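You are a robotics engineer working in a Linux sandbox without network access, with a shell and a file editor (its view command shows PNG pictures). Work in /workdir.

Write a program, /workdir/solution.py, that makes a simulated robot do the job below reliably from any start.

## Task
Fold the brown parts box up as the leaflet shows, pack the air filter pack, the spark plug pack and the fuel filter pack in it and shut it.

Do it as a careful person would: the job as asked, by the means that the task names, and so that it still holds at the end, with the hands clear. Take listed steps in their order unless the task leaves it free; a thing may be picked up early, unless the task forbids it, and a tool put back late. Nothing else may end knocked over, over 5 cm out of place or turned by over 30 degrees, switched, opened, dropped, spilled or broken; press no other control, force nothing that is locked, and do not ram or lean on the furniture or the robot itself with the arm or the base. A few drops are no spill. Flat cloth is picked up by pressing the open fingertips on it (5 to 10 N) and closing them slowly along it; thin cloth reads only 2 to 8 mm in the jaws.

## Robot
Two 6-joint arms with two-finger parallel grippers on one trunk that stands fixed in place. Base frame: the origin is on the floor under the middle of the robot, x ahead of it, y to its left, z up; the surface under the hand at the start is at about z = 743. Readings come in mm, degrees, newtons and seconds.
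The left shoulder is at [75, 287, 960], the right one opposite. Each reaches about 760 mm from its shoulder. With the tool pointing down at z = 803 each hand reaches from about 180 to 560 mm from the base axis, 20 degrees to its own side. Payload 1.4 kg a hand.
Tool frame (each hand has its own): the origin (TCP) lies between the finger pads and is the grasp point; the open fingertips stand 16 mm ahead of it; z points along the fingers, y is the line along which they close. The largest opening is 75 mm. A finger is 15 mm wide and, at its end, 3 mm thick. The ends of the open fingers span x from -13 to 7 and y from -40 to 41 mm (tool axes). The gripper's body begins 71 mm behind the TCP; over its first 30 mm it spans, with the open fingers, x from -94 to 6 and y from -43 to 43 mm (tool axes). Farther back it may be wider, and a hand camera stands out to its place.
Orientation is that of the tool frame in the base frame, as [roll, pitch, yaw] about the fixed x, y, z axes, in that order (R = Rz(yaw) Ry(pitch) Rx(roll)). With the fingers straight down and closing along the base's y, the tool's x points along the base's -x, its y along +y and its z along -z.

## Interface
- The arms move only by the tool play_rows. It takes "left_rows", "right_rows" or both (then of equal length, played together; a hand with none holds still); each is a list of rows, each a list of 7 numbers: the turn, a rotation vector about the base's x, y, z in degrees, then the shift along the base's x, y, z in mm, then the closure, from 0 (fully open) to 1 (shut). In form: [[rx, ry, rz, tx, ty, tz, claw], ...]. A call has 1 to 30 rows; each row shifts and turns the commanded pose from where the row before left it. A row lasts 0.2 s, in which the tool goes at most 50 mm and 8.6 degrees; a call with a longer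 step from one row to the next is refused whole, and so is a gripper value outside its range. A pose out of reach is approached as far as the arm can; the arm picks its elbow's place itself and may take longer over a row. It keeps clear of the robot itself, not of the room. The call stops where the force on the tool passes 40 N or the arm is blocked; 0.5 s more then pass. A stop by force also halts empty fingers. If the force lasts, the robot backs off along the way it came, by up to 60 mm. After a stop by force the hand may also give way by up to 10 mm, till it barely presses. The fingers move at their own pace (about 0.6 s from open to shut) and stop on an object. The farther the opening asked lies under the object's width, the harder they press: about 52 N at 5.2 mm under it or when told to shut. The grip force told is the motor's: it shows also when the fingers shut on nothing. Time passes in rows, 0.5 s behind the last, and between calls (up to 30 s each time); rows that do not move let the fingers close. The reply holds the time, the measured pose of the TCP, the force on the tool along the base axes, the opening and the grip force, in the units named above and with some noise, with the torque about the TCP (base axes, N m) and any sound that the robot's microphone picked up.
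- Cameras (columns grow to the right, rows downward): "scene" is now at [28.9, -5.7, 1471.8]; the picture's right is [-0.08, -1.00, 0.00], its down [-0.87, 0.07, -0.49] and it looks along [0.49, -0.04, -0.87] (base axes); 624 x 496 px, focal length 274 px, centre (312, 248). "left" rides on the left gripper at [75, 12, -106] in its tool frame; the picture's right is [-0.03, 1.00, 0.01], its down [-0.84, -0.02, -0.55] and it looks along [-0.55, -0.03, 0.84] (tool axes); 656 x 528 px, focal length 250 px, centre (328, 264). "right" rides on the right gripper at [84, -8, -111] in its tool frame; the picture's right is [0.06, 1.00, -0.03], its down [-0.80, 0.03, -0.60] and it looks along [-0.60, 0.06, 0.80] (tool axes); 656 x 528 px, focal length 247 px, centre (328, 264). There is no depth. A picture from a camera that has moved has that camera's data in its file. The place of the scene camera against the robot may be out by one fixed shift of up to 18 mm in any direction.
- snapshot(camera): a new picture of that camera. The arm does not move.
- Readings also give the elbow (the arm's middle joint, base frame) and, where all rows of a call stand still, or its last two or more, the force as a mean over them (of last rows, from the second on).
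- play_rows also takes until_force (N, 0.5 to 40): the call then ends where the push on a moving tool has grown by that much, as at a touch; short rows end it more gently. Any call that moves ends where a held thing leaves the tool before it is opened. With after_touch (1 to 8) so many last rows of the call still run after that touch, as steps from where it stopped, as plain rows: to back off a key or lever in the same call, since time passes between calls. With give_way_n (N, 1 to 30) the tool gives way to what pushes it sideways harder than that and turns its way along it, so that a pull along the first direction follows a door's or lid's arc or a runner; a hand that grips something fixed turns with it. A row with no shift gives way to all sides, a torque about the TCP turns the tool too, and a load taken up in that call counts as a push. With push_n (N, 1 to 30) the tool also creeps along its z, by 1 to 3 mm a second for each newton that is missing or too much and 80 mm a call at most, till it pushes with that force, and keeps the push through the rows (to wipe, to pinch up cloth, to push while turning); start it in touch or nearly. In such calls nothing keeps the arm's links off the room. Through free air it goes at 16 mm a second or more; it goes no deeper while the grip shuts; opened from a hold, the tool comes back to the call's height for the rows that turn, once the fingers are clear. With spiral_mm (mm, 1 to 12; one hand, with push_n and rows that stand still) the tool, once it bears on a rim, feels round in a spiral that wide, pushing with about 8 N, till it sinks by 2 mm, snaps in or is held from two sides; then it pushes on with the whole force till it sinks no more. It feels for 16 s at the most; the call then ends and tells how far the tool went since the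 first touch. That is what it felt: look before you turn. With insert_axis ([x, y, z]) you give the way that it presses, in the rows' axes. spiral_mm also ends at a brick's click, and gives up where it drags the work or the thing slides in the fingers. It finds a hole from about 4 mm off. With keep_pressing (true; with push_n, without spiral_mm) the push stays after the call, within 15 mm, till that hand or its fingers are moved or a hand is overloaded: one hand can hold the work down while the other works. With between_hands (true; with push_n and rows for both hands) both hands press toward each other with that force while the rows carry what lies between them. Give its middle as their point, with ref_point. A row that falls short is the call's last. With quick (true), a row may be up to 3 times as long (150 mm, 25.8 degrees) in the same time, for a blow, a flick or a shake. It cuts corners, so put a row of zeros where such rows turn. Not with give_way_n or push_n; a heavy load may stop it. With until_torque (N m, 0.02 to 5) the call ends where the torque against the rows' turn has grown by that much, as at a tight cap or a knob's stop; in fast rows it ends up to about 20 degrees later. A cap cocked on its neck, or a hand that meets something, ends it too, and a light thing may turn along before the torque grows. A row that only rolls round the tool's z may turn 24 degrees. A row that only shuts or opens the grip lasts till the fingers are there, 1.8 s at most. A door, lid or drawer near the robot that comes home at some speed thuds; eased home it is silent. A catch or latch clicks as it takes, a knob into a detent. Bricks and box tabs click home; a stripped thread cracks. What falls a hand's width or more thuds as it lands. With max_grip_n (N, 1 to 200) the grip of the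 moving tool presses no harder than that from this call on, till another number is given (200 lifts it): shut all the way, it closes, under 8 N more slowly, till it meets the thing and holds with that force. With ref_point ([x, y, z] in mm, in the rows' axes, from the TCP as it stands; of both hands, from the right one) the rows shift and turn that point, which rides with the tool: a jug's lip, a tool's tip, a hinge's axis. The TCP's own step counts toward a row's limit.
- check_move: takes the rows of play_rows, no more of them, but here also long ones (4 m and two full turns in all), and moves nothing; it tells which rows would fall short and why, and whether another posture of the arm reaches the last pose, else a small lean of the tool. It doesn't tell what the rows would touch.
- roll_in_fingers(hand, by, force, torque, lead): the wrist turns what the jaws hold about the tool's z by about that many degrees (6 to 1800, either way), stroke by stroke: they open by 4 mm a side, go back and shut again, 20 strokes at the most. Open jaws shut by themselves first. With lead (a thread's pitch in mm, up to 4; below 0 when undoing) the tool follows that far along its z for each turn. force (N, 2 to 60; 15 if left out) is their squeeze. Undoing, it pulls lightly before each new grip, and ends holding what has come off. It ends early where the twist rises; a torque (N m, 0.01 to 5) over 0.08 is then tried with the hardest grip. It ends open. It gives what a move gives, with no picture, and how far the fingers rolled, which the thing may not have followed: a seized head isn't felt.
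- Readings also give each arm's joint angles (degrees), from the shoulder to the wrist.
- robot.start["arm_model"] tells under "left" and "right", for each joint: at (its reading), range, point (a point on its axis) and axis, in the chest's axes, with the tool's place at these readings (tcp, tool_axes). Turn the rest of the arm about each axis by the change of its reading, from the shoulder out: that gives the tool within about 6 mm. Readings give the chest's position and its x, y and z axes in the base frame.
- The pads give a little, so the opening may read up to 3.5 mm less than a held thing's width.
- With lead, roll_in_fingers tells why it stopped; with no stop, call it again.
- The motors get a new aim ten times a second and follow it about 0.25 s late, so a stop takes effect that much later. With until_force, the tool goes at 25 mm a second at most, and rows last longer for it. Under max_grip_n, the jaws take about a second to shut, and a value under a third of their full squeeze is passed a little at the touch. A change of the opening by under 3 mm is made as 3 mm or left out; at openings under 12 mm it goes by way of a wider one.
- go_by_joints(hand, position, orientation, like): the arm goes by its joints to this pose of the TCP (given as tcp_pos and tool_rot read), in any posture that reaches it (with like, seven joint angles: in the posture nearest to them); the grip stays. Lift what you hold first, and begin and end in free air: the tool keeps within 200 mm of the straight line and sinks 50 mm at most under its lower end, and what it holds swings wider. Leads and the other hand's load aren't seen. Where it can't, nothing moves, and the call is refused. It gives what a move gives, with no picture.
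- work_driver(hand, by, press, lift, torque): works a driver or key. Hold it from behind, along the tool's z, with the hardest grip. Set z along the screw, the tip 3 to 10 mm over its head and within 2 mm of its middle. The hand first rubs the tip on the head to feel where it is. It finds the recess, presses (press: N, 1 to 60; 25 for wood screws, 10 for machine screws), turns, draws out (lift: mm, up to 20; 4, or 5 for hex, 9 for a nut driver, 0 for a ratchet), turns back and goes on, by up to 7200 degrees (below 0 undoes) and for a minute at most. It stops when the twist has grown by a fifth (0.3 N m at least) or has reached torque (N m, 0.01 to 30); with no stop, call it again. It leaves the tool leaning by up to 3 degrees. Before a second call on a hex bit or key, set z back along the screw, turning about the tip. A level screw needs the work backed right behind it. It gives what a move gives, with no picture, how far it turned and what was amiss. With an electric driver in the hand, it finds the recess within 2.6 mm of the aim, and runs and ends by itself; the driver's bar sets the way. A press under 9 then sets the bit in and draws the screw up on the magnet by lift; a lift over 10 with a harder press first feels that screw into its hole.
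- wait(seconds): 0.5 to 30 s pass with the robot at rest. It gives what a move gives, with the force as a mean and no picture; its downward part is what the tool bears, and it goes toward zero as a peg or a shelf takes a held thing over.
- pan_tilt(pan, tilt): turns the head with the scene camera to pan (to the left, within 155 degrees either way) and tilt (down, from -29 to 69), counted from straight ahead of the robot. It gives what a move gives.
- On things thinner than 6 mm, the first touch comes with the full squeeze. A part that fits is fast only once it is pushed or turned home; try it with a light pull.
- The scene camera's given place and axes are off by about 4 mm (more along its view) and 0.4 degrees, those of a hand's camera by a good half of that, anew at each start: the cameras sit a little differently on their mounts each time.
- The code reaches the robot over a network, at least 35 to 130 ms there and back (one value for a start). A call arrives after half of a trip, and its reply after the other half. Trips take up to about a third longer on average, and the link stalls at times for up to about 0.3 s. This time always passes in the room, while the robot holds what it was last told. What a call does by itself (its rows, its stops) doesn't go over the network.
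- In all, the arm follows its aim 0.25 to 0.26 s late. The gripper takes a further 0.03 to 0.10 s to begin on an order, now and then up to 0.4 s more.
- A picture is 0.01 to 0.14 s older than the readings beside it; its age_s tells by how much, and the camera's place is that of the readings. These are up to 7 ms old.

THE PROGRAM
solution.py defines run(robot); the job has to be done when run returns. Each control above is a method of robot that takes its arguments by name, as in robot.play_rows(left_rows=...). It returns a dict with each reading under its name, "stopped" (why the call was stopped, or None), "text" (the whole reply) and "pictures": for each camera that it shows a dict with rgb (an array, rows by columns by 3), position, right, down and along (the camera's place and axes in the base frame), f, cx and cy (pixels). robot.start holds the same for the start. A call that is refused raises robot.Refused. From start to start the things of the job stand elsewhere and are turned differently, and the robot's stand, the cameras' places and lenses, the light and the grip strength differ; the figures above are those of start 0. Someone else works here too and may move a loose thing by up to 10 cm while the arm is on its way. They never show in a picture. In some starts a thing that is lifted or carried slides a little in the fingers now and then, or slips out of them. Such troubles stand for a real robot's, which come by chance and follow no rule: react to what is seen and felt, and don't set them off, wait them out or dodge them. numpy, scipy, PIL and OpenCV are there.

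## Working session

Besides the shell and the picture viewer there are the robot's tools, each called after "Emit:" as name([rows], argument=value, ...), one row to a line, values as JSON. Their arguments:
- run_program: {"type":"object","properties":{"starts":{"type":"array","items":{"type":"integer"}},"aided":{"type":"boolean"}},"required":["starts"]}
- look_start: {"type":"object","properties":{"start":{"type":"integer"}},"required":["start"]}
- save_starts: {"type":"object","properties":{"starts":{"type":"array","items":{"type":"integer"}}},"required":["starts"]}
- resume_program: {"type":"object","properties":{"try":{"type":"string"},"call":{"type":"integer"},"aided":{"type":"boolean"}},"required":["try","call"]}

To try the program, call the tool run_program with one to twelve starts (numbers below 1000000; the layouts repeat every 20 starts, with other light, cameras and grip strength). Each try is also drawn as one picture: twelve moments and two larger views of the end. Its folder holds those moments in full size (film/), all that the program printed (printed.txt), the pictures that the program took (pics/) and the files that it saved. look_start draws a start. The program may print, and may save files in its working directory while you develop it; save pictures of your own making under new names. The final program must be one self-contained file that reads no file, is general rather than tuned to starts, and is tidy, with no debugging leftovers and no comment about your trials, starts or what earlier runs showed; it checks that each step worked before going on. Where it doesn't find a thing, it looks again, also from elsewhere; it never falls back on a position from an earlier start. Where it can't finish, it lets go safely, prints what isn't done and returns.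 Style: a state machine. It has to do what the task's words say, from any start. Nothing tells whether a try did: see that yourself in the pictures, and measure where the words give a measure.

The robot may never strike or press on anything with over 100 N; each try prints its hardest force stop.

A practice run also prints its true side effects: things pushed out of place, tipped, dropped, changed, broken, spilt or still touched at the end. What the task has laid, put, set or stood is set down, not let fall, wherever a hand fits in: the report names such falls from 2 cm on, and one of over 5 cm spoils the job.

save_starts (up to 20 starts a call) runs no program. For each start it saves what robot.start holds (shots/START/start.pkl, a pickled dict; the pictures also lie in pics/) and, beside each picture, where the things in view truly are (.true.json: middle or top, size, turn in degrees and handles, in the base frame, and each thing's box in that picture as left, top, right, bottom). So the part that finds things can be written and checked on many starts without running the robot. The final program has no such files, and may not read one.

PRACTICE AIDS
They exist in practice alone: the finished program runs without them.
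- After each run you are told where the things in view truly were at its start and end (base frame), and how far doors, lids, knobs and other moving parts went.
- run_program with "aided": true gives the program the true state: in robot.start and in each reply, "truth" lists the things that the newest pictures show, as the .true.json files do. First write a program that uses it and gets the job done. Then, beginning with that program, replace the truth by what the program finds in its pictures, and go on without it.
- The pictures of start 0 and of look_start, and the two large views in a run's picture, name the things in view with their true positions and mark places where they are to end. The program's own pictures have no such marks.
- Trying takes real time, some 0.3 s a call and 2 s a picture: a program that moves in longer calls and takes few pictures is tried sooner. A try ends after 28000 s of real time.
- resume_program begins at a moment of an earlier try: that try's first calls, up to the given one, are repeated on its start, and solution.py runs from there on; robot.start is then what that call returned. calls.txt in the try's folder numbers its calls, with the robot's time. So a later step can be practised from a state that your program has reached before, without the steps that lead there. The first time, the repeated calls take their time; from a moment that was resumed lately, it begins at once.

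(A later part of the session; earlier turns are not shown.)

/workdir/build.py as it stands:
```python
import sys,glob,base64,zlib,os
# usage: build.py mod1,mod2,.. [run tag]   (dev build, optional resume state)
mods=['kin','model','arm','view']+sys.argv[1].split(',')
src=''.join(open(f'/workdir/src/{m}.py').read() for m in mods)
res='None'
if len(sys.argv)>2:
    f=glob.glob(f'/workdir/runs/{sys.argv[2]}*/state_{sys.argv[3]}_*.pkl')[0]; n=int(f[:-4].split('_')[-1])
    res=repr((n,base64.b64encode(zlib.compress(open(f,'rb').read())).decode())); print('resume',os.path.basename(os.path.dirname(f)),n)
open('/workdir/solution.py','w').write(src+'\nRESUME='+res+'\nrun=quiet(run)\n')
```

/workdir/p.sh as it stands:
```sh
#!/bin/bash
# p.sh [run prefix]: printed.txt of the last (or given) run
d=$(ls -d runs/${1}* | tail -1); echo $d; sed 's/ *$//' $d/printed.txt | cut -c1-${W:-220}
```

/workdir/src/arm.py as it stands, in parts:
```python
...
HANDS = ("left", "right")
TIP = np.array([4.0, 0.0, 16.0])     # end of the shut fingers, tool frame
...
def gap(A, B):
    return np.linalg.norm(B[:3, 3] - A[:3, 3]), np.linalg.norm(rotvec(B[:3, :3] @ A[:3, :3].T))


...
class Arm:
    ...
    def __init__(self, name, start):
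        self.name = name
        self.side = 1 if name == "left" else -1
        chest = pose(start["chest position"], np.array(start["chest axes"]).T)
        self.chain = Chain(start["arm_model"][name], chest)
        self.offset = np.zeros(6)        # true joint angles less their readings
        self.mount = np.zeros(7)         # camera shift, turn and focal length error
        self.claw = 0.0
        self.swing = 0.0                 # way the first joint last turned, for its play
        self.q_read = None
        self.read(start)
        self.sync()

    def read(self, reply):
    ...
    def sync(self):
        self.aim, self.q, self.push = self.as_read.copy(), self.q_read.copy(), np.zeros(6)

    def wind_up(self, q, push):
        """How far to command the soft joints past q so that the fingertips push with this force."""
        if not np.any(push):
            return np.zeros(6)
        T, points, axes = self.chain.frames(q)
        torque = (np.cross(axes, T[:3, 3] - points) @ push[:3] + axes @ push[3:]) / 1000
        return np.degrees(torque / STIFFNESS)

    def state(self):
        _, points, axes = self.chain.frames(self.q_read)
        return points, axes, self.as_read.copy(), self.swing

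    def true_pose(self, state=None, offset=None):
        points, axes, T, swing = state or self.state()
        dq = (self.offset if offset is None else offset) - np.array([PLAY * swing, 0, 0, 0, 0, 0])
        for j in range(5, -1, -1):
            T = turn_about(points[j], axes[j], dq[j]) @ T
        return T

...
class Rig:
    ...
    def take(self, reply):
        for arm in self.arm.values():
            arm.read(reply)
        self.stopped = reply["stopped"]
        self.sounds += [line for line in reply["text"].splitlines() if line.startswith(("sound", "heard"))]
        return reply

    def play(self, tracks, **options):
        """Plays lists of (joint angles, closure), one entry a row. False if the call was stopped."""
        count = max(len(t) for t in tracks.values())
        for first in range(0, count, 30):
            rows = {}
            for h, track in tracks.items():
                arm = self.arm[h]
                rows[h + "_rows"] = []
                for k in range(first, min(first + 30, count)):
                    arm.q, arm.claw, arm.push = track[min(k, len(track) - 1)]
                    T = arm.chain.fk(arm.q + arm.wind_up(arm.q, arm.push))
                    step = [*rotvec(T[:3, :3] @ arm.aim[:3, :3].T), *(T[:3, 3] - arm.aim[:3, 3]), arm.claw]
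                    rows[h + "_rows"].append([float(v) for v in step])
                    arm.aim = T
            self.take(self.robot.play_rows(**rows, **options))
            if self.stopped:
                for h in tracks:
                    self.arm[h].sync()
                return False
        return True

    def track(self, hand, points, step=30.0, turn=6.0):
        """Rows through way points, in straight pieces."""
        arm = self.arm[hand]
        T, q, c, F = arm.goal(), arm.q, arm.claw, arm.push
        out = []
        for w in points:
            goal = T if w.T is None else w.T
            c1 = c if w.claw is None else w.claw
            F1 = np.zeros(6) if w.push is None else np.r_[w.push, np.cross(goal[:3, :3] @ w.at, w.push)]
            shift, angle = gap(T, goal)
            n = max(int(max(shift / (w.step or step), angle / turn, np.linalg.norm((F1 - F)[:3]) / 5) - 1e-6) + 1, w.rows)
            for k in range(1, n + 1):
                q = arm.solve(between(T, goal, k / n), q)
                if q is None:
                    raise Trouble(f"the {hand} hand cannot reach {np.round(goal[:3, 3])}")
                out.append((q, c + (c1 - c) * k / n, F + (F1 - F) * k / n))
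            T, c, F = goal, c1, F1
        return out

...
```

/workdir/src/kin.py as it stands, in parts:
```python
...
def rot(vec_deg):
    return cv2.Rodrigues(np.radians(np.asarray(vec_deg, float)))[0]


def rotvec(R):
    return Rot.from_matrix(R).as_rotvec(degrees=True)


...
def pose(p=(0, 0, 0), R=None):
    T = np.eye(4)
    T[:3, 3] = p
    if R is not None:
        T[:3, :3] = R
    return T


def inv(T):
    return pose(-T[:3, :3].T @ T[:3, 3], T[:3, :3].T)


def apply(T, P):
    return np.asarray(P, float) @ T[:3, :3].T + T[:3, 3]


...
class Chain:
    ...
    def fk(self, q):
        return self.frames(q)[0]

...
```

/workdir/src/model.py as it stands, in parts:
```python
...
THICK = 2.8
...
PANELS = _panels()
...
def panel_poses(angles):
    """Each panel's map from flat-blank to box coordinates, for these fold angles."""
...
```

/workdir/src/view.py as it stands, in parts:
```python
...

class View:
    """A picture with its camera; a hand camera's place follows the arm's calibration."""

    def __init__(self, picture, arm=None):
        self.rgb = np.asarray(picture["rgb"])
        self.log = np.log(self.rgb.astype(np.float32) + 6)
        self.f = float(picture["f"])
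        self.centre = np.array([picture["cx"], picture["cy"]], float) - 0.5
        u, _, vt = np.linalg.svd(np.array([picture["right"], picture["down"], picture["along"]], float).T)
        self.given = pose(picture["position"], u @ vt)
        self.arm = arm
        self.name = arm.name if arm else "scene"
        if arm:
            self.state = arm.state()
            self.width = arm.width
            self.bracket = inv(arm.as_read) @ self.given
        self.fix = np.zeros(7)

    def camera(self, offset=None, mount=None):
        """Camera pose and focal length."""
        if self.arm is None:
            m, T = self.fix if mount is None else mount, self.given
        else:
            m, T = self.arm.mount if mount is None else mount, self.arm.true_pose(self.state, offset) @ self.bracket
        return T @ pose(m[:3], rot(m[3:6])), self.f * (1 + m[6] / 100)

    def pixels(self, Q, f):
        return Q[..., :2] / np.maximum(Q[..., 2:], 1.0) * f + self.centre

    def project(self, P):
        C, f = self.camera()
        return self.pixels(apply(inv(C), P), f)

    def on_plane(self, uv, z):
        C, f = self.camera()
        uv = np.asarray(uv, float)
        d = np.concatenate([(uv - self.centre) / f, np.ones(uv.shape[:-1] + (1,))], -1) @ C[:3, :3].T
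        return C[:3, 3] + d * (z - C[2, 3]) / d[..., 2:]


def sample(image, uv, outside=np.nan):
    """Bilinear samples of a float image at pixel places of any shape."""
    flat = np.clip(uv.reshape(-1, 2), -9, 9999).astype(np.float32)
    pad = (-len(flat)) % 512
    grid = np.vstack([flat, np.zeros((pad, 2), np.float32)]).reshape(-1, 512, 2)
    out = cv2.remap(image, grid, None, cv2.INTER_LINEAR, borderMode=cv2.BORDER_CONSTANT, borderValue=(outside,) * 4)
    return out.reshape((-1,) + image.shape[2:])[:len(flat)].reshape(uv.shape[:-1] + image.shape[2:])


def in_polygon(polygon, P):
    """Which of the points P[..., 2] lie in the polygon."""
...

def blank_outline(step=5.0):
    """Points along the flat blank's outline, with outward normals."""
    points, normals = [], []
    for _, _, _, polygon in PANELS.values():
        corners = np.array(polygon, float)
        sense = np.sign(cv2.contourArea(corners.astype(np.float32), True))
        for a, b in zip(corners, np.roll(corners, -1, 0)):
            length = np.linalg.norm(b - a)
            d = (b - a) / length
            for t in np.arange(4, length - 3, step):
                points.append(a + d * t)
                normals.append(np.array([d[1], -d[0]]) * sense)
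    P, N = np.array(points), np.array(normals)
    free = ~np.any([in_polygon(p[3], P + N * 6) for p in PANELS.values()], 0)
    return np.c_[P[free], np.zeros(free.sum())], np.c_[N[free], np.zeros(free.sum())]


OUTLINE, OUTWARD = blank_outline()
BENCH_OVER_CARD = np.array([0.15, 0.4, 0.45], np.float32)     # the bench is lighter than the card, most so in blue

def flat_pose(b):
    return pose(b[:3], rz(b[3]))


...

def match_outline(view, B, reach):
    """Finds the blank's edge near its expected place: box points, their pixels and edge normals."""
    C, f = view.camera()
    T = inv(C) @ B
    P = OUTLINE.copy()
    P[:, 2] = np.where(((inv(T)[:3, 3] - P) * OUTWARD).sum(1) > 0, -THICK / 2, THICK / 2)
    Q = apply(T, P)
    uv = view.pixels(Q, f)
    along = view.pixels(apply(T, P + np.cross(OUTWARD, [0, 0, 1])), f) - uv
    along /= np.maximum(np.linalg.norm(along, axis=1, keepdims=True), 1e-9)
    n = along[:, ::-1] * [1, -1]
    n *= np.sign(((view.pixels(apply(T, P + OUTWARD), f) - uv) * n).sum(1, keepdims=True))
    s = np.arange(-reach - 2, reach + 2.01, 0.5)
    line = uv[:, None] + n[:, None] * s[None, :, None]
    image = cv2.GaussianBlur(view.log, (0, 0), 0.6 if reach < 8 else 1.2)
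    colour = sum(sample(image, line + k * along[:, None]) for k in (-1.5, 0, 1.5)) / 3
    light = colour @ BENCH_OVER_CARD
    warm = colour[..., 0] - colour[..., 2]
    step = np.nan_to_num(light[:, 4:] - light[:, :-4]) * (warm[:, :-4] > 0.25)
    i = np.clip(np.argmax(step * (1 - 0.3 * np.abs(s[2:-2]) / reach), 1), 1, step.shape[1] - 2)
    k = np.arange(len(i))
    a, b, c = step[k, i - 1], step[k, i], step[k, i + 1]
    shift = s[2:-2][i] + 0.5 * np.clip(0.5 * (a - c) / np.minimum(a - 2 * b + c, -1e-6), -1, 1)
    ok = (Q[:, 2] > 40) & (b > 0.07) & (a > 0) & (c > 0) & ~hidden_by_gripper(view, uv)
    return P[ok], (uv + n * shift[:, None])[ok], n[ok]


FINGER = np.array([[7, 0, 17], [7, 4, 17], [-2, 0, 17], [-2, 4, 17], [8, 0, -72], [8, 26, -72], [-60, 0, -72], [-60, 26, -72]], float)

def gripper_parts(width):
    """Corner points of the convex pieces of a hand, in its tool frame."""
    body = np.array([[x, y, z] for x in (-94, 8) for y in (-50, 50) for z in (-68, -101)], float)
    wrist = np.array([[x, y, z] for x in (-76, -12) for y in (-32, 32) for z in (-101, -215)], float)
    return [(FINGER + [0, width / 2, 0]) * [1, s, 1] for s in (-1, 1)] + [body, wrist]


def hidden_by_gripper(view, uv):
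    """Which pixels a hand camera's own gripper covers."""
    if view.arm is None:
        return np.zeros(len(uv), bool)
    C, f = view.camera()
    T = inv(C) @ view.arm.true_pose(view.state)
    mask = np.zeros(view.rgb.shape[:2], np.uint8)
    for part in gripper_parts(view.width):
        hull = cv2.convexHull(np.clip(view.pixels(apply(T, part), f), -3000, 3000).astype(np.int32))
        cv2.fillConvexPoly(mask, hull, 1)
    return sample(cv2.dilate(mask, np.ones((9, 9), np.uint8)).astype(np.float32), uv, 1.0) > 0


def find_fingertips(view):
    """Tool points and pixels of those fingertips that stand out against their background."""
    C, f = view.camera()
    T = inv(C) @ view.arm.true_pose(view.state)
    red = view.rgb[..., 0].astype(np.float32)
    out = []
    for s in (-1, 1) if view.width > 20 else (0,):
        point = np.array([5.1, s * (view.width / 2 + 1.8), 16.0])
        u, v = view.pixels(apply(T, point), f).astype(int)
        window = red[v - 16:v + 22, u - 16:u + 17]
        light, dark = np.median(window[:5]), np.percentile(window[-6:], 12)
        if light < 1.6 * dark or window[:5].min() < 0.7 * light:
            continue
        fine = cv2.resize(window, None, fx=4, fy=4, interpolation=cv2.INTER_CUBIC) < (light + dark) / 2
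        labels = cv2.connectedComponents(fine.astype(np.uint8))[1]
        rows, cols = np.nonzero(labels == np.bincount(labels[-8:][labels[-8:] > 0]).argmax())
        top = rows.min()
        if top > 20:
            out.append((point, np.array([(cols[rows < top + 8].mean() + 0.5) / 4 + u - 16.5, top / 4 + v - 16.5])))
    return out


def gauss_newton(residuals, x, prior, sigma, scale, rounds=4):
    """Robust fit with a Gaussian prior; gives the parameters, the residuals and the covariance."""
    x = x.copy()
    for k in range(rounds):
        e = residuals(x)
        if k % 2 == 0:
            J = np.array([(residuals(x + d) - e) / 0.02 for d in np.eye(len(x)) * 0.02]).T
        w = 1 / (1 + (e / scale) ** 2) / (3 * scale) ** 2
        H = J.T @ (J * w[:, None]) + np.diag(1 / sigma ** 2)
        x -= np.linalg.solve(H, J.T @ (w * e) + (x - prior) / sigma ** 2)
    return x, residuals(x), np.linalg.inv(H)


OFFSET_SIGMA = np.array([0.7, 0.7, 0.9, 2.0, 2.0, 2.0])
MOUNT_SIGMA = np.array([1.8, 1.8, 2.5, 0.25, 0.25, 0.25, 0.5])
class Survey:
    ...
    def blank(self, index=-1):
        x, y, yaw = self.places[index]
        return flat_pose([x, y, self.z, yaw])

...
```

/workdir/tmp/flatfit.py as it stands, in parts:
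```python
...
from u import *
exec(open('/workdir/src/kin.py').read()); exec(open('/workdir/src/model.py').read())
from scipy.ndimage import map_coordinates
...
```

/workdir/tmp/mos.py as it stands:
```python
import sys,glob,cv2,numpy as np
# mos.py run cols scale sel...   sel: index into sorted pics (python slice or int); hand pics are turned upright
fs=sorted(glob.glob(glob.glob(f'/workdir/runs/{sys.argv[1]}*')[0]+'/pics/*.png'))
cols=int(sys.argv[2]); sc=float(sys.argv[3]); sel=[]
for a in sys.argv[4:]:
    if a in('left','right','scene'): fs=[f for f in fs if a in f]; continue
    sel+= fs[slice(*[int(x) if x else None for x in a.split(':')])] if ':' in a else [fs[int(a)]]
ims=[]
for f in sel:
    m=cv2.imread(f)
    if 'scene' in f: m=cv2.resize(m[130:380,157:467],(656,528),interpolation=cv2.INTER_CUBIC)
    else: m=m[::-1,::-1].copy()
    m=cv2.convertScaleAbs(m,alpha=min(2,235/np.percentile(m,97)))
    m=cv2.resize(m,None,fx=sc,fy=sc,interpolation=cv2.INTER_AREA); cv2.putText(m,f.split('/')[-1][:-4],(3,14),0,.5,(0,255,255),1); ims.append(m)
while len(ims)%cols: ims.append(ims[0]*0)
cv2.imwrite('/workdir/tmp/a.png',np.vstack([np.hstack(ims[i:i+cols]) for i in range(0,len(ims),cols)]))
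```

Emit:
resume_program(try="019_start1", call=44, aided=true)

```text
start 1: the program ran to its end; ended at 62 s after 5 calls; force stops 0; side effects: kit box is still touched; kit box right side is still touched; picture: runs/020_start1/film.png
truly, at the start (base frame, mm): brown parts box middle [324.0, -103.0, 734.0], turned 2.0 degrees; air filter pack middle [324.0, -352.0, 743.0], turned 176.0 degrees; brown parts box inside top [324.0, -101.0, 735.0], turned 2.0 degrees; spark plug pack middle [484.0, -377.0, 745.0], turned -32.0 degrees; fuel filter pack middle [420.0, 356.0, 744.0], turned -130.0 degrees; brown parts box inner wall middle [328.0, -270.0, 734.0], turned to -0.0 degrees (shut 90.0, open 0.0); brown parts box wall top middle [327.0, -241.0, 734.0], turned to -0.0 degrees (shut 90.0, open 0.0); brown parts box lid middle [318.0, 109.0, 734.0], turned to 0.0 degrees (shut 90.0, open 0.0); brown parts box front wall middle [327.0, -211.0, 734.0], turned to -0.0 degrees (shut 90.0, open 0.0); brown parts box back wall middle [321.0, 6.0, 734.0], turned to -0.0 degrees (shut 90.0, open 0.0); brown parts box left lid wing middle [205.0, 109.0, 734.0], turned to 0.0 degrees (shut 90.0, open 0.0); brown parts box left back ear middle [198.0, 2.0, 734.0], turned to 0.0 degrees (shut 90.0, open 0.0); brown parts box right front ear middle [450.0, -207.0, 734.0], turned to -0.0 degrees (shut 90.0, open 0.0); brown parts box lid flap middle [315.0, 207.0, 734.0], turned to 0.0 degrees (shut 90.0, open 0.0); brown parts box left front ear middle [204.0, -213.0, 734.0], turned to -0.0 degrees (shut 90.0, open 0.0); brown parts box right lid wing middle [430.0, 115.0, 734.0], turned to 0.0 degrees (shut 90.0, open 0.0)
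truly, at the end (base frame, mm): brown parts box middle [323.0, -103.0, 734.0], turned 1.0 degrees; air filter pack middle [324.0, -352.0, 743.0], turned 176.0 degrees; brown parts box inside top [322.0, -101.0, 735.0], turned 1.0 degrees; spark plug pack middle [484.0, -377.0, 745.0], turned -32.0 degrees; fuel filter pack middle [420.0, 356.0, 744.0], turned -130.0 degrees; brown parts box back wall middle [320.0, 6.0, 734.0], turned to 0.0 degrees (shut 90.0, open 0.0); brown parts box right side middle [439.0, -100.0, 752.0], turned to 42.1 degrees (shut 90.0, open 0.0); brown parts box right front ear middle [441.0, -208.0, 752.0], turned to -0.0 degrees (shut 90.0, open 0.0); brown parts box left back ear middle [197.0, 2.0, 734.0], turned to 0.0 degrees (shut 90.0, open 0.0); brown parts box right back ear middle [437.0, 7.0, 752.0], turned to 0.0 degrees (shut 90.0, open 0.0); brown parts box front wall middle [325.0, -211.0, 734.0], turned to 0.0 degrees (shut 90.0, open 0.0); brown parts box left side middle [199.0, -105.0, 734.0], turned to 0.0 degrees (shut 90.0, open 0.0); brown parts box lid middle [318.0, 109.0, 734.0], turned to -0.0 degrees (shut 90.0, open 0.0); brown parts box wall top middle [325.0, -241.0, 734.0], turned to 0.0 degrees (shut 90.0, open 0.0); brown parts box inner wall middle [326.0, -270.0, 734.0], turned to -0.0 degrees (shut 90.0, open 0.0); brown parts box left lid wing middle [206.0, 110.0, 734.0], turned to 0.0 degrees (shut 90.0, open 0.0)
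truly, parts that move: brown parts box inner wall turns from 90 (shut) to 0 (open) degrees: -0 at the start, -0 to -0 on the way, -0 at the end; brown parts box wall top turns from 90 (shut) to 0 (open) degrees: -0 at the start, -0 to -0 on the way, 0 at the end; brown parts box lid turns from 90 (shut) to 0 (open) degrees: 0 at the start, 0 to 0 on the way, -0 at the end; brown parts box front wall turns from 90 (shut) to 0 (open) degrees: -0 at the start, -0 to -0 on the way, 0 at the end; brown parts box back wall turns from 90 (shut) to 0 (open) degrees: -0 at the start, -0 to -0 on the way, 0 at the end; brown parts box left lid wing turns from 90 (shut) to 0 (open) degrees: 0 at the start, 0 to 0 on the way, 0 at the end; brown parts box left back ear turns from 90 (shut) to 0 (open) degrees: 0 at the start, 0 to 0 on the way, 0 at the end; brown parts box right front ear turns from 90 (shut) to 0 (open) degrees: -0 at the start, -0 to -0 on the way, -0 at the end
```

```bash
cd /workdir; ./p.sh; python3 tmp/mos.py 020 4 0.45 right -8:
```

```text
runs/020_start1
in [156.  -41.5   0. ] [8.1 2.1 1.7] T n46 323 -103 734 1 0 side+=8
50 [133.6 -44.5  29. ] [ 7.9 -1.2 -0.2] T n48 323 -103 734 1 0 side+=42
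Traceback (most recent call last):
  File "solution.py", line 755, in g
    try: f(robot)
         ~^^^^^^^
  File "solution.py", line 775, in run
    rig.move('right',[W(t,2,r=44,ft=6,p=8) for t in (60,70,80,90)]); tell(90)
    ~~~~~~~~^^^^^^^^^^^^^^^^^^^^^^^^^^^^^^^^^^^^^^^^^^^^^^^^^^^^^^^
  File "solution.py", line 313, in move
    return self.play({hand: self.track(hand, points, step, turn)}, **options)
           ~~~~~~~~~^^^^^^^^^^^^^^^^^^^^^^^^^^^^^^^^^^^^^^^^^^^^^^^^^^^^^^^^^
  File "solution.py", line 286, in play
    self.take(self.robot.play_rows(**rows, **options))
              ~~~~~~~~~~~~~~~~~~~~^^^^^^^^^^^^^^^^^^^
  File "solution.py", line 708, in g
    r = f(**kw); s.n += 1; s._note(r); return r
Refused: row 1 steps farther than a row can; nothing moved
```

View /workdir/tmp/a.png

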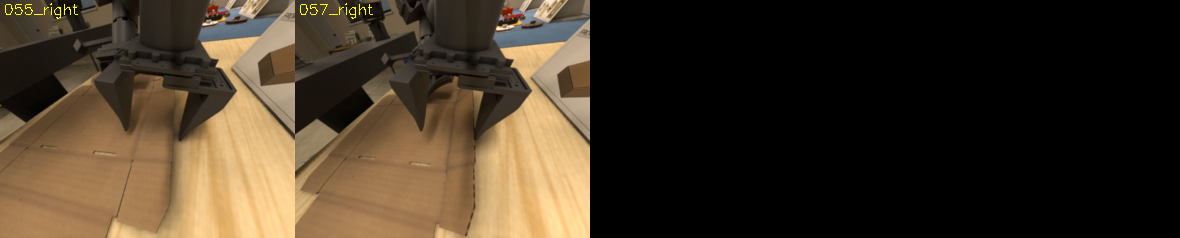

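```bash
cd /workdir; python3 - <<'EOF'
s=open('/workdir/src/arm.py').read()
a=s.index("    def play(self, tracks"); b=s.index("    def track(self, hand")
s=s[:a]+'''    def play(self, tracks, **options):
        """Plays lists of (joint angles, closure, push), one entry a row. False if the call was stopped."""
        rows = {h: [] for h in tracks}
        for k in range(max(len(t) for t in tracks.values())):
            ends = {}
            for h, track in tracks.items():
                arm = self.arm[h]
                arm.q, arm.claw, arm.push = track[min(k, len(track) - 1)]
                ends[h] = arm.chain.fk(arm.q + arm.wind_up(arm.q, arm.push))
            gaps = np.max([gap(self.arm[h].aim, T) for h, T in ends.items()], 0)
            pieces = int(max(gaps[0] / 48, gaps[1] / 8.3)) + 1
            for h, T in ends.items():
                arm = self.arm[h]
                step = np.r_[rotvec(T[:3, :3] @ arm.aim[:3, :3].T), T[:3, 3] - arm.aim[:3, 3]] / pieces
                rows[h] += [[*step.tolist(), float(arm.claw)]] * pieces
                arm.aim = T
        for first in range(0, max(map(len, rows.values())), 30):
            self.take(self.robot.play_rows(**{h + "_rows": r[first:first + 30] for h, r in rows.items()}, **options))
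            if self.stopped:
                for h in tracks:
                    self.arm[h].sync()
                return False
        return True

'''+s[b:]
open('/workdir/src/arm.py','w').write(s)
EOF
python3 build.py job0,dev,exp 019 end
```

```text
resume 019_start1 44
```

Emit:
resume_program(try="019_start1", call=44, aided=true)

```text
start 1: the program ran to its end; ended at 87 s after 27 calls; force stops 0; side effects: kit box is still touched; picture: runs/021_start1/film.png
truly, at the start (base frame, mm): brown parts box middle [324.0, -103.0, 734.0], turned 2.0 degrees; air filter pack middle [324.0, -352.0, 743.0], turned 176.0 degrees; brown parts box inside top [324.0, -101.0, 735.0], turned 2.0 degrees; spark plug pack middle [484.0, -377.0, 745.0], turned -32.0 degrees; fuel filter pack middle [420.0, 356.0, 744.0], turned -130.0 degrees; brown parts box inner wall middle [328.0, -270.0, 734.0], turned to -0.0 degrees (shut 90.0, open 0.0); brown parts box wall top middle [327.0, -241.0, 734.0], turned to -0.0 degrees (shut 90.0, open 0.0); brown parts box lid middle [318.0, 109.0, 734.0], turned to 0.0 degrees (shut 90.0, open 0.0); brown parts box front wall middle [327.0, -211.0, 734.0], turned to -0.0 degrees (shut 90.0, open 0.0); brown parts box back wall middle [321.0, 6.0, 734.0], turned to -0.0 degrees (shut 90.0, open 0.0); brown parts box left lid wing middle [205.0, 109.0, 734.0], turned to 0.0 degrees (shut 90.0, open 0.0); brown parts box left back ear middle [198.0, 2.0, 734.0], turned to 0.0 degrees (shut 90.0, open 0.0); brown parts box right front ear middle [450.0, -207.0, 734.0], turned to -0.0 degrees (shut 90.0, open 0.0); brown parts box lid flap middle [315.0, 207.0, 734.0], turned to 0.0 degrees (shut 90.0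, open 0.0); brown parts box left front ear middle [204.0, -213.0, 734.0], turned to -0.0 degrees (shut 90.0, open 0.0); brown parts box right lid wing middle [430.0, 115.0, 734.0], turned to 0.0 degrees (shut 90.0, open 0.0)
truly, at the end (base frame, mm): brown parts box middle [317.0, -103.0, 734.0], turned -1.0 degrees; air filter pack middle [324.0, -352.0, 743.0], turned 176.0 degrees; brown parts box inside top [317.0, -102.0, 735.0], turned -1.0 degrees; spark plug pack middle [484.0, -377.0, 745.0], turned -32.0 degrees; brown parts box back wall middle [320.0, 5.0, 734.0], turned to 0.0 degrees (shut 90.0, open 0.0); brown parts box right side middle [429.0, -106.0, 755.0], turned to 53.6 degrees (shut 90.0, open 0.0); brown parts box right front ear middle [427.0, -214.0, 755.0], turned to -0.0 degrees (shut 90.0, open 0.0); brown parts box right back ear middle [433.0, 1.0, 755.0], turned to -1.3 degrees (shut 90.0, open 0.0); brown parts box left back ear middle [197.0, 7.0, 734.0], turned to 0.1 degrees (shut 90.0, open 0.0); brown parts box left side middle [194.0, -100.0, 734.0], turned to 0.1 degrees (shut 90.0, open 0.0); brown parts box lid middle [322.0, 108.0, 734.0], turned to -0.0 degrees (shut 90.0, open 0.0); brown parts box front wall middle [314.0, -212.0, 734.0], turned to 0.1 degrees (shut 90.0, open 0.0); brown parts box wall top middle [314.0, -241.0, 734.0], turned to -0.1 degrees (shut 90.0, open 0.0); brown parts box left lid wing middle [210.0, 114.0, 734.0], turned to 0.0 degrees (shut 90.0, open 0.0); brown parts box inner wall middle [313.0, -271.0, 734.0], turned to -0.1 degrees (shut 90.0, open 0.0); brown parts box right lid wing middle [435.0, 108.0, 734.0], turned to 0.0 degrees (shut 90.0, open 0.0)
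truly, parts that move: brown parts box inner wall turns from 90 (shut) to 0 (open) degrees: -0 at the start, -0.1 to -0 on the way, -0.1 at the end; brown parts box wall top turns from 90 (shut) to 0 (open) degrees: -0 at the start, -0.1 to -0 on the way, -0.1 at the end; brown parts box lid turns from 90 (shut) to 0 (open) degrees: 0 at the start, 0 to 0 on the way, -0 at the end; brown parts box front wall turns from 90 (shut) to 0 (open) degrees: -0 at the start, -0 to 0.1 on the way, 0.1 at the end; brown parts box back wall turns from 90 (shut) to 0 (open) degrees: -0 at the start, -0 to -0 on the way, 0 at the end; brown parts box left lid wing turns from 90 (shut) to 0 (open) degrees: 0 at the start, 0 to 0 on the way, 0 at the end; brown parts box left back ear turns from 90 (shut) to 0 (open) degrees: 0 at the start, 0 to 0.1 on the way, 0.1 at the end; brown parts box right front ear turns from 90 (shut) to 0 (open) degrees: -0 at the start, -0 to -0 on the way, -0 at the end
```

```bash
cd /workdir; ./p.sh; python3 tmp/mos.py 021 4 0.45 right -8:
```

```text
runs/021_start1
in [150.6 -41.8  -0.3] [0.  0.  4.3] T n46 323 -103 734 1 0 side+=8
50 [132.8 -44.8  30.1] [10.6  0.  -0.6] T n48 323 -103 734 1 0 side+=44
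90 [ 90.5 -45.9  39.8] [5.6 1.3 1.7] T n50 323 -103 734 1 0 side+=99 bear+=-3
back [136.1 -44.   14.4] [-3.2 -0.2 -0.2] T n52 323 -103 734 1 0 side+=48 bear+=-1
130 [ 91.8 -44.5  24.2] [9.2 0.8 0.2] T n54 322 -103 734 1 0 side+=100 bear+=-4
170 [ 94.9 -41.7  16.1] [ 4.7 -0.7  2.6] T n56 322 -103 734 1 0 side+=94 bear+=-1
press [ 92.3 -38.1   2. ] [ 9.3 -1.  10.9] T n58 322 -103 734 1 0 side+=93 bear+=-1
back [100.2 -41.1  88.3] [ 2.4  0.9 -0.2] T n60 317 -103 734 -1 0 side+=54 bear+=-1
== saved side call 60 t 75.2
ear [ 111.7 -115.9   38. ] [ 2.2  0.8 -0.2] T n62 317 -103 734 -1 0 side+=54 bear+=-1
90 [ 52.8 -77.4  31.1] [-0.  -0.8 -0.7] T n64 317 -103 734 -1 0 side+=54 bear+=-1
140 [ 77.  -42.7  37. ] [-2.5 -0.8  0.4] T n66 317 -103 734 -1 0 side+=54 bear+=-1
pinch 15.9 [105.  -40.2  33.1] [ 0.9 -0.1 -0.1] T n69 317 -103 734 -1 0 side+=70 bear+=-1
free [ 76.8 -49.   86. ] [ 2.7  2.7 -0.5] T n71 317 -103 734 -1 0 side+=54 bear+=-1
== saved end call 71 t 87.2
```

View /workdir/tmp/a.png

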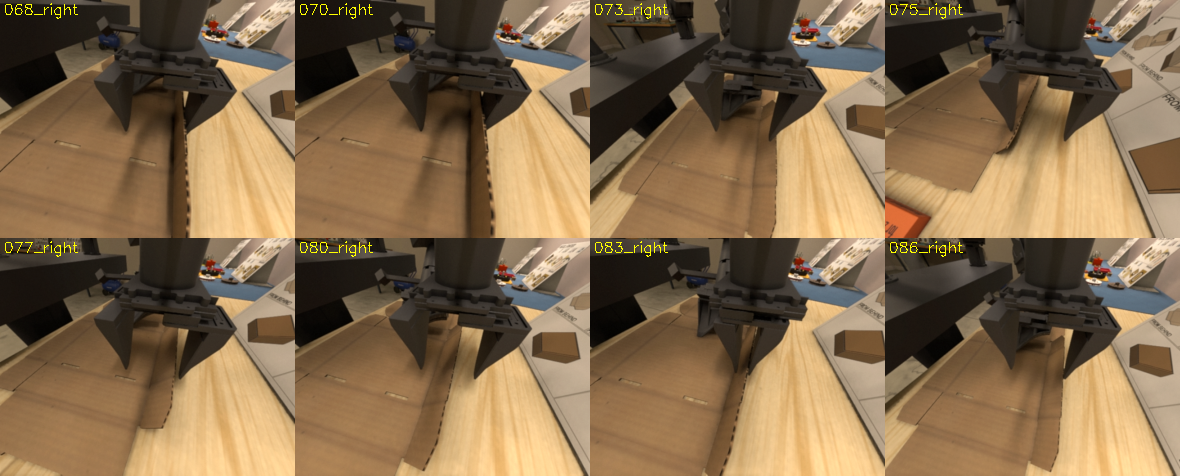

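```bash
cd /workdir
cat > tmp/ld.py <<'EOF'
import sys,glob,pickle,io,numpy as np,cv2,types
sys.path.insert(0,'/workdir/tmp')
def load(run,tag,mods=('kin','model','arm','view','job0','dev'),cls='Base'):
    import base64,zlib
    g={'__name__':'sol'}
    for m in mods: exec(compile(open(f'/workdir/src/{m}.py').read(),m,'exec'),g)
    f=glob.glob(f'/workdir/runs/{run}*/state_{tag}_*.pkl')[0]
    g['RESUME']=(0,base64.b64encode(zlib.compress(open(f,'rb').read())))
    r=types.SimpleNamespace(start={},Refused=Exception)
    return g,g['load_state'](g[cls],r)
EOF
cat > tmp/c1.py <<'EOF'
from ld import *
g,job=load(sys.argv[1],'cal'); globals().update({k:v for k,v in g.items() if not k.startswith('__')})
S=job.survey; ims=[]
for v,i in S.shots[1:]:
    m=cv2.convertScaleAbs(v.rgb[...,::-1].copy(),alpha=1.3)
    for u in v.project(apply(S.blank(),OUTLINE)): cv2.circle(m,tuple(np.clip(u,-99,999).astype(int)),1,(255,0,0),-1)
    for u in v.matches[1]: cv2.circle(m,tuple(u.astype(int)),1,(0,0,255),-1)
    ims.append(cv2.resize(m,None,fx=.6,fy=.6,interpolation=cv2.INTER_AREA))
while len(ims)%4: ims.append(ims[0]*0)
cv2.imwrite('/workdir/tmp/a.png',np.vstack([np.hstack(ims[i:i+4]) for i in range(0,len(ims),4)]))
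EOF
python3 tmp/c1.py 019
```

```text
(no output)
```

View /workdir/tmp/a.png

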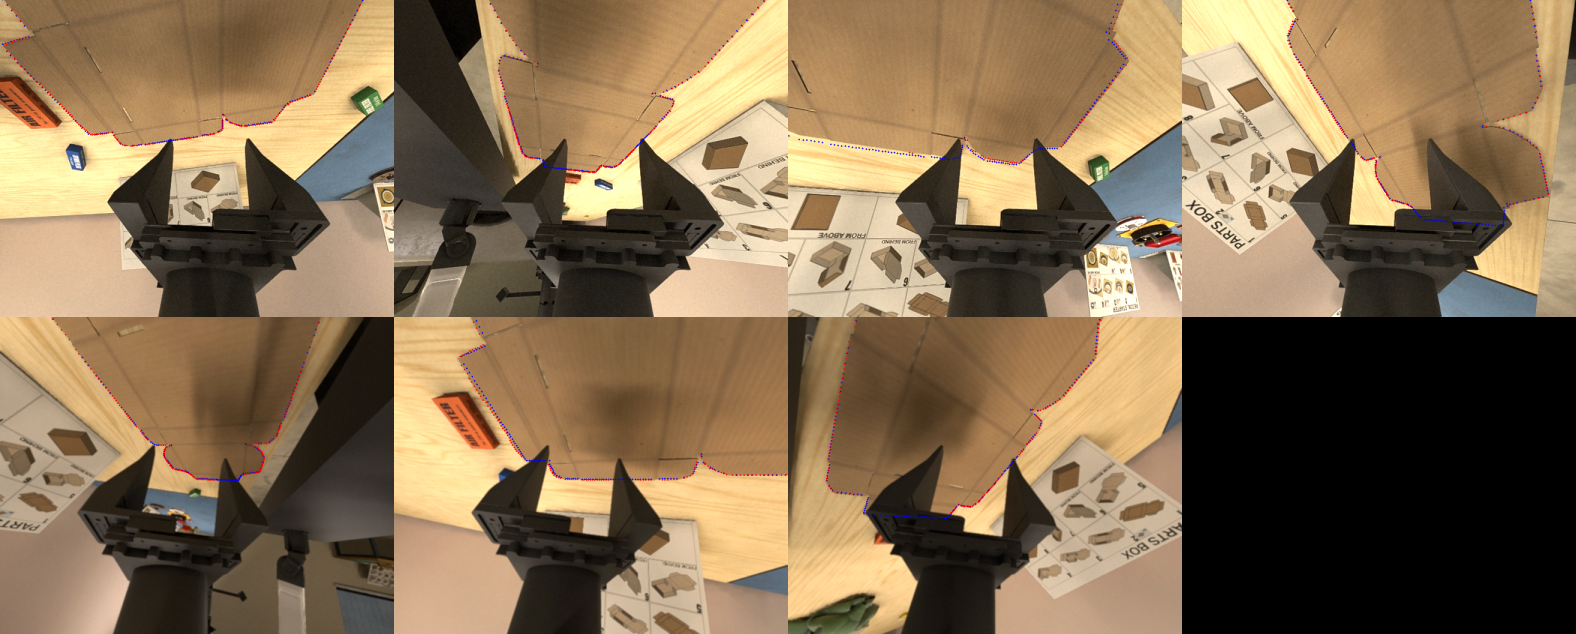

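```bash
cd /workdir; cp src/view.py tmp/view_old.py; python3 - <<'EOF'
s=open('/workdir/src/view.py').read()
a=s.index("def blank_outline("); b=s.index("BENCH_OVER_CARD =")
s=s[:a]+'''def edge_samples(step=5.0):
    """Points along all panels' edges in the flat blank, with outward normals and panel numbers."""
    points, normals, owners = [], [], []
    for k, (_, _, _, polygon) in enumerate(PANELS.values()):
        corners = np.array(polygon, float)
        sense = np.sign(cv2.contourArea(corners.astype(np.float32), True))
        for a, b in zip(corners, np.roll(corners, -1, 0)):
            length = np.linalg.norm(b - a)
            d = (b - a) / length
            for t in np.arange(4, length - 3, step):
                points.append([*(a + d * t), 0])
                normals.append([d[1] * sense, -d[0] * sense, 0])
                owners.append(k)
    return np.array(points), np.array(normals), np.array(owners)


EDGE, EDGE_NORMAL, EDGE_OWNER = edge_samples()
_free = ~np.any([in_polygon(p[3], (EDGE + EDGE_NORMAL * 6)[:, :2]) for p in PANELS.values()], 0)
OUTLINE, OUTWARD = EDGE[_free], EDGE_NORMAL[_free]
'''+s[b:]
a=s.index("def match_outline("); b=s.index("FINGER = ")
s=s[:a]+'''def place(poses, owner, P):
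    """Flat-blank points carried by their panels."""
    return np.einsum("nij,nj->ni", poses[owner, :3, :3], P) + poses[owner, :3, 3]


def fill(mask, view, corners):
    """Paints a convex body, given by its corners in camera coordinates."""
    near, far = corners[corners[:, 2] < 15], corners[corners[:, 2] >= 15]
    if len(far):
        cuts = [a + (b - a) * (15 - a[2]) / (b[2] - a[2]) for a in near for b in far]
        uv = view.pixels(np.vstack([far, *cuts]))
        cv2.fillConvexPoly(mask, cv2.convexHull(np.round(np.clip(uv, -3e4, 3e4) * 4).astype(np.int32)), 1, shift=2)


def card_mask(view, poses):
    """Where the panels, posed in camera coordinates, cover the picture."""
    mask = np.zeros(view.rgb.shape[:2], np.uint8)
    for T, (_, _, _, polygon) in zip(poses, PANELS.values()):
        fill(mask, view, apply(T, [(x, y, z) for x, y in polygon for z in (-THICK / 2, THICK / 2)]))
    return mask


def silhouette(view, poses):
    """The edge points that stand against the background: panel numbers, blank points, pixels and normals."""
    Q = place(poses, EDGE_OWNER, EDGE)
    uv = view.pixels(Q)
    along = view.pixels(place(poses, EDGE_OWNER, EDGE + np.cross(EDGE_NORMAL, [0, 0, 1]))) - uv
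    stretch = np.linalg.norm(along, axis=1)
    n = along[:, ::-1] * [1, -1] / np.maximum(stretch, 1e-9)[:, None]
    n *= np.sign(((view.pixels(place(poses, EDGE_OWNER, EDGE + EDGE_NORMAL)) - uv) * n).sum(1, keepdims=True))
    P = EDGE.copy()
    P[:, 2] = THICK / 2 * np.sign(((view.pixels(place(poses, EDGE_OWNER, EDGE + [0, 0, 1])) - uv) * n).sum(1))
    uv = view.pixels(place(poses, EDGE_OWNER, P))
    covered = (card_mask(view, poses) | view.gripper).astype(np.float32)
    ok = (Q[:, 2] > 40) & (stretch > 0.1) & (sample(view.gripper.astype(np.float32), uv, 1.0) == 0)
    for d in (2.5, 6.0):
        ok &= sample(covered, uv + n * d, 1.0) < 0.3
    return EDGE_OWNER[ok], P[ok], uv[ok], n[ok]


def match_edges(view, poses, reach):
    """Finds the card's silhouette near its expected place; gives the matches and the number looked for."""
    owner, P, uv, n = silhouette(view, poses)
    if len(P) == 0:
        return (owner, P, uv, n), 0
    along = n[:, ::-1] * [1, -1]
    s = np.arange(-reach - 2, reach + 2.01, 0.5)
    line = uv[:, None] + n[:, None] * s[None, :, None]
    image = cv2.GaussianBlur(view.log, (0, 0), 0.6 if reach < 8 else 1.2)
    colour = sum(sample(image, line + k * along[:, None]) for k in (-1.5, 0, 1.5)) / 3
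    light = colour @ BENCH_OVER_CARD
    warm = colour[..., 0] - colour[..., 2]
    step = np.nan_to_num(light[:, 4:] - light[:, :-4]) * (warm[:, :-4] > 0.25)
    i = np.clip(np.argmax(step * (1 - 0.3 * np.abs(s[2:-2]) / reach), 1), 1, step.shape[1] - 2)
    k = np.arange(len(i))
    a, b, c = step[k, i - 1], step[k, i], step[k, i + 1]
    shift = s[2:-2][i] + 0.5 * np.clip(0.5 * (a - c) / np.minimum(a - 2 * b + c, -1e-6), -1, 1)
    ok = (b > 0.07) & (a > 0) & (c > 0)
    return (owner[ok], P[ok], (uv + n * shift[:, None])[ok], n[ok]), len(P)


def misses(view, poses, matches):
    owner, P, uv, n = matches
    return ((view.pixels(place(poses, owner, P)) - uv) * n).sum(1)


'''+s[b:]
a=s.index("def hidden_by_gripper("); b=s.index("def find_fingertips(")
s=s[:a]+s[b:]
a=s.index("class View:"); b=s.index("def sample(")
s=s[:a]+'''class View:
    """A picture with its camera; a hand camera's place follows the arm's calibration."""

    def __init__(self, picture, arm=None):
        self.rgb = np.asarray(picture["rgb"])
        self.log = np.log(self.rgb.astype(np.float32) + 6)
        self.f = float(picture["f"])
        self.centre = np.array([picture["cx"], picture["cy"]], float) - 0.5
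        u, _, vt = np.linalg.svd(np.array([picture["right"], picture["down"], picture["along"]], float).T)
        self.given = pose(picture["position"], u @ vt)
        self.arm = arm
        self.name = arm.name if arm else "scene"
        self.fix = np.zeros(6)           # the scene camera's error
        self.gripper = np.zeros(self.rgb.shape[:2], np.uint8)
        if arm:
            self.state = arm.state()
            self.width = arm.width
            self.bracket = inv(arm.as_read) @ self.given
            for part in gripper_parts(self.width):
                fill(self.gripper, self, apply(self.from_tool(arm.mount), part))
            self.gripper = cv2.dilate(self.gripper, np.ones((9, 9), np.uint8))

    def from_tool(self, mount):
        return inv(self.bracket @ small_pose(mount))

    def camera(self, offset=None, mount=None):
        if self.arm is None:
            return self.given @ small_pose(self.fix if mount is None else mount)
        return self.arm.true_pose(self.state, offset) @ inv(self.from_tool(self.arm.mount if mount is None else mount))

    def pixels(self, Q):
        return Q[..., :2] / np.maximum(Q[..., 2:], 1.0) * self.f + self.centre

    def project(self, P):
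        return self.pixels(apply(inv(self.camera()), P))

    def on_plane(self, uv, z):
        C = self.camera()
        uv = np.asarray(uv, float)
        d = np.concatenate([(uv - self.centre) / self.f, np.ones(uv.shape[:-1] + (1,))], -1) @ C[:3, :3].T
        return C[:3, 3] + d * (z - C[2, 3]) / d[..., 2:]


def small_pose(m):
    return pose(m[:3], rot(m[3:]))


'''+s[b:]
s=s.replace('''    C, f = view.camera()
    T = inv(C) @ view.arm.true_pose(view.state)
    red =''','''    T = view.from_tool(view.arm.mount)
    red =''').replace("view.pixels(apply(T, point), f)","view.pixels(apply(T, point))")
a=s.index("OFFSET_SIGMA =")
s=s[:a]+'''OFFSET_SIGMA = np.array([0.7, 0.7, 0.9, 2.5, 2.5, 2.5])       # joint offsets of a start
WANDER_SIGMA = np.array([0.1, 0.1, 0.1, 0.25, 0.25, 0.25])    # and their change with posture
MOUNT_SIGMA = np.array([1.8, 1.8, 2.5, 0.25, 0.25, 0.25])
SCENE_SIGMA = np.array([8, 8, 9, 0.4, 0.4, 0.4])
FLAT = stacked_poses({})


def wrist_turn(view, B):
    """Wrist offsets that bring an uncalibrated hand camera near enough for matching the flat blank."""
    light = cv2.GaussianBlur(view.log @ BENCH_OVER_CARD, (0, 0), 2.5)
    gv, gu = np.gradient(light)
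    warm = cv2.erode((view.log[..., 0] - view.log[..., 2] > 0.1).astype(np.uint8), np.ones((9, 9), np.uint8))
    slope = (np.dstack([gu, gv]) * (warm / np.maximum(np.hypot(gu, gv), 0.015))[..., None]).astype(np.float32)
    P, N = apply(B, OUTLINE[::2]), OUTWARD[::2] @ B[:3, :3].T

    def score(offset):
        T = inv(view.camera(offset))
        uv = view.pixels(apply(T, P))
        n = view.pixels(apply(T, P + N)) - uv
        n /= np.maximum(np.linalg.norm(n, axis=1, keepdims=True), 1e-9)
        return (np.maximum((sample(slope, uv, 0.0) * n).sum(1), 0) ** 3).sum()

    steps = np.arange(-7, 7.1, 1.0)
    turns = np.stack(np.meshgrid(steps, steps, steps[::2]), -1).reshape(-1, 3)
    return max((view.arm.offset + np.r_[0, 0, 0, turn] for turn in turns), key=score)


def lock_on(view, T, reaches):
    """Matches the flat blank to one picture, with its pose T before the camera left free."""
    x = np.zeros(6)
    sigma = np.array([15, 15, 15, 4, 4, 4.0])
    for reach in reaches:
        view.matches, sought = match_edges(view, small_pose(x) @ T @ FLAT, reach)
        x, e = gauss_newton(lambda x: misses(view, small_pose(x) @ T @ FLAT, view.matches), x, 0, sigma, max(0.6, reach / 5))
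    return (np.abs(e) < 1.2).sum() / max(sought, 40)


class Survey:
    """Fits the flat blank's place and all cameras' errors to pictures taken of it."""

    def __init__(self, arms, place, scene):
        self.arms, self.place, self.scene = arms, np.array(place, float), scene
        self.shots = []

    def add(self, view):
        """Takes the picture in if the blank's outline is found in it."""
        view.fix = self.scene
        B = flat_pose(self.place)
        first = view.arm and not any(v.name == view.name for v in self.shots)
        share = lock_on(view, inv(view.camera(wrist_turn(view, B) if first else None)) @ B, (20, 14, 8, 4, 3) if view.arm else (5, 3, 3))
        if share > 0.5:
            view.tips = find_fingertips(view) if view.arm else []
            view.wander = np.zeros(6)
            self.shots.append(view)
            self.fit()
        return share

    def fit(self):
        arms = list(self.arms.values())
        x = np.r_[np.ravel([[a.base_offset, a.mount] for a in arms]), self.scene, self.place, np.ravel([v.wander for v in self.shots])]
        prior = np.zeros(len(x))
        prior[30:34] = self.place
        sigma = np.r_[np.tile(np.r_[OFFSET_SIGMA, MOUNT_SIGMA], 2), SCENE_SIGMA, 30, 30, 15, 8, np.tile(WANDER_SIGMA, len(self.shots))]
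        memo = {}

        def errors(x, i, view):
            k = 12 * HANDS.index(view.name) if view.arm else 18
            offset, mount = x[k:k + 6] + x[34 + 6 * i:40 + 6 * i], x[k + 6:k + 12]
            key = (i, np.r_[offset, mount, x[30:34]].tobytes())
            if key not in memo:
                tips = [view.pixels(apply(view.from_tool(mount), p)) - at for p, at in view.tips] * 12
                memo[key] = np.concatenate([misses(view, inv(view.camera(offset, mount)) @ flat_pose(x[30:34]) @ FLAT, view.matches), *tips])
            return memo[key]

        for scale in (6.0, 2.0, 0.6):
            x, _ = gauss_newton(lambda x: np.concatenate([errors(x, i, v) for i, v in enumerate(self.shots)]), x, prior, sigma, scale, 2)
        for k, a in enumerate(arms):
            a.base_offset, a.mount = x[12 * k:12 * k + 6], x[12 * k + 6:12 * k + 12]
            a.offset = a.base_offset.copy()
        self.scene, self.place = x[24:30], x[30:34]
        for i, view in enumerate(self.shots):
            view.wander = x[34 + 6 * i:40 + 6 * i]
'''
s=s.replace('''gives the parameters, the residuals and the covariance."""''','''gives the parameters and the residuals."""''').replace("return x, residuals(x), np.linalg.inv(H)","return x, residuals(x)")
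s=s.replace("w = 1 / (1 + (e / scale) ** 2) / (3 * scale) ** 2","w = 1 / (1 + (e / scale) ** 2) / 1.8 ** 2")
open('/workdir/src/view.py','w').write(s)
s=open('/workdir/src/model.py').read()
s+='''

def stacked_poses(angles):
    return np.array(list(panel_poses(angles).values()))
'''
open('/workdir/src/model.py','w').write(s)
s=open('/workdir/src/arm.py').read()
s=s.replace("""        self.offset = np.zeros(6)        # true joint angles less their readings
        self.mount = np.zeros(7)         # camera shift, turn and focal length error
""","""        self.base_offset = np.zeros(6)   # true joint angles less their readings, over all postures
        self.offset = np.zeros(6)        # and in the present one
        self.mount = np.zeros(6)         # the camera's shift and turn on its bracket
""")
open('/workdir/src/arm.py','w').write(s)
EOF
cat > tmp/c2.py <<'EOF'
from ld import *
import time
g,job=load(sys.argv[1],'cal'); globals().update({k:v for k,v in g.items() if not k.startswith('__')}) if 0 else None
EOF
sed -i 's/^    for v, _ in job.survey.shots: v.log = np.log.*$/    for v in job.survey.shots if hasattr(job, "survey") and job.survey else []:\n        v = v[0] if isinstance(v, tuple) else v; v.log = np.log(v.rgb.astype(np.float32) + 6)/' src/dev.py
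cat > tmp/c2.py <<'EOF'
from ld import *
import time
g,job=load(sys.argv[1],'cal'); globals().update({k:v for k,v in g.items() if not k.startswith('__')})
np.set_printoptions(precision=2)
old=job.survey; b=[*old.places[0][:2],742,old.places[0][2]]
for a in job.arm.values(): a.base_offset=np.zeros(6); a.offset=np.zeros(6); a.mount=np.zeros(6)
S=Survey(job.arm,b,np.zeros(6))
for v,i in old.shots:
    v.gripper=np.zeros(v.rgb.shape[:2],np.uint8)
    if v.arm:
        for part in gripper_parts(v.width): fill(v.gripper,v,apply(v.from_tool(v.arm.mount),part))
        v.gripper=cv2.dilate(v.gripper,np.ones((9,9),np.uint8))
    t=time.time(); print(v.name,round(S.add(v),2),S.place,round(time.time()-t,1))
for v in S.shots[1:]:
    e=misses(v,inv(v.camera(v.arm.offset+v.wander))@flat_pose(S.place)@FLAT,v.matches)
    d=apply(v.arm.true_pose(v.state,v.arm.offset+v.wander),TIP)-apply(v.arm.true_pose(v.state),TIP)
    print(v.name,v.wander,d,'rms',np.median(abs(e)).round(2))
for a in job.arm.values(): print(a.offset,a.mount)
EOF
python3 tmp/c2.py 019; python3 tmp/c2.py 004
```

```text
scene 0.75 [ 328.13 -101.16  739.97    1.68] 0.0
left 0.94 [312.34 -93.59 735.87   1.75] 0.2
left 0.99 [312.05 -95.4  735.03   1.72] 0.0
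left 0.99 [309.35 -95.06 735.87   1.87] 0.1
left 0.99 [308.01 -95.24 736.88   1.9 ] 0.1
right 0.99 [313.96 -93.13 736.47   2.4 ] 0.3
right 0.91 [317.87 -92.08 736.68   2.68] 0.1
right 0.99 [319.42 -92.09 735.78   2.92] 0.1
left [ 0.04  0.04  0.03  0.07 -0.14 -0.06] [-0.85 -0.   -0.36] rms 0.22
left [-0.02  0.01  0.03  0.11  0.12 -0.03] [-0.1   0.88 -0.31] rms 0.15
left [-0.03 -0.14 -0.12 -0.21  0.03  0.25] [ 1.84 -1.13  1.01] rms 0.17
left [-0.01  0.12  0.05  0.08  0.01 -0.19] [-0.66  0.81 -1.27] rms 0.2
right [-0.01 -0.02 -0.01  0.04  0.22 -0.09] [ 0.5  -0.63  0.14] rms 0.14
right [ 0.01  0.05  0.01 -0.21 -0.25  0.11] [ 0.2   1.22 -0.45] rms 0.29
right [ 0.04 -0.04  0.    0.16  0.04 -0.01] [-0.55 -0.33 -0.17] rms 0.28
[-1.34  1.04 -0.51  4.7   2.47 -3.46] [-3.53  0.69  3.14  0.08 -0.12  0.06]
[ 2.08 -0.47 -0.09 -0.23  0.67  0.54] [ 1.15 -0.33 -1.82 -0.05 -0.01  0.02]
scene 0.7 [309.03   7.72 755.2    4.94] 0.0
left 0.87 [312.78   4.88 750.09   5.02] 0.2
left 0.98 [313.62   6.44 750.3    4.98] 0.0
left 0.83 [314.38   7.3  748.58   4.9 ] 0.0
right 0.8 [316.4    8.44 749.58   5.13] 0.3
right 0.87 [316.66   6.95 750.66   5.1 ] 0.1
right 0.84 [318.14   8.41 749.24   5.41] 0.1
left [-0.03  0.01  0.01 -0.05  0.16 -0.04] [ 0.53  0.52 -0.05] rms 0.2
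left [ 0.01 -0.03 -0.04 -0.1  -0.23  0.16] [ 0.4  -1.15  0.19] rms 0.17
left [ 0.02  0.02  0.02  0.14  0.07 -0.15] [-0.67  0.54 -0.6 ] rms 0.15
right [-0.03  0.09  0.05 -0.    0.15 -0.19] [ 0.41 -0.81 -0.82] rms 0.24
right [-0.02 -0.03 -0.04 -0.2  -0.13  0.25] [0.67 1.23 0.18] rms 0.28
right [ 0.06 -0.07 -0.01  0.17 -0.   -0.03] [-0.66 -0.21  0.15] rms 0.21
[-0.32 -0.2  -0.55 -1.17 -0.38 -2.94] [-2.92  0.21 -1.1  -0.08 -0.04  0.01]
[ 0.6  -0.43  0.48 -3.05  1.6   3.28] [ 0.07  0.86  0.18 -0.25  0.01  0.19]
```

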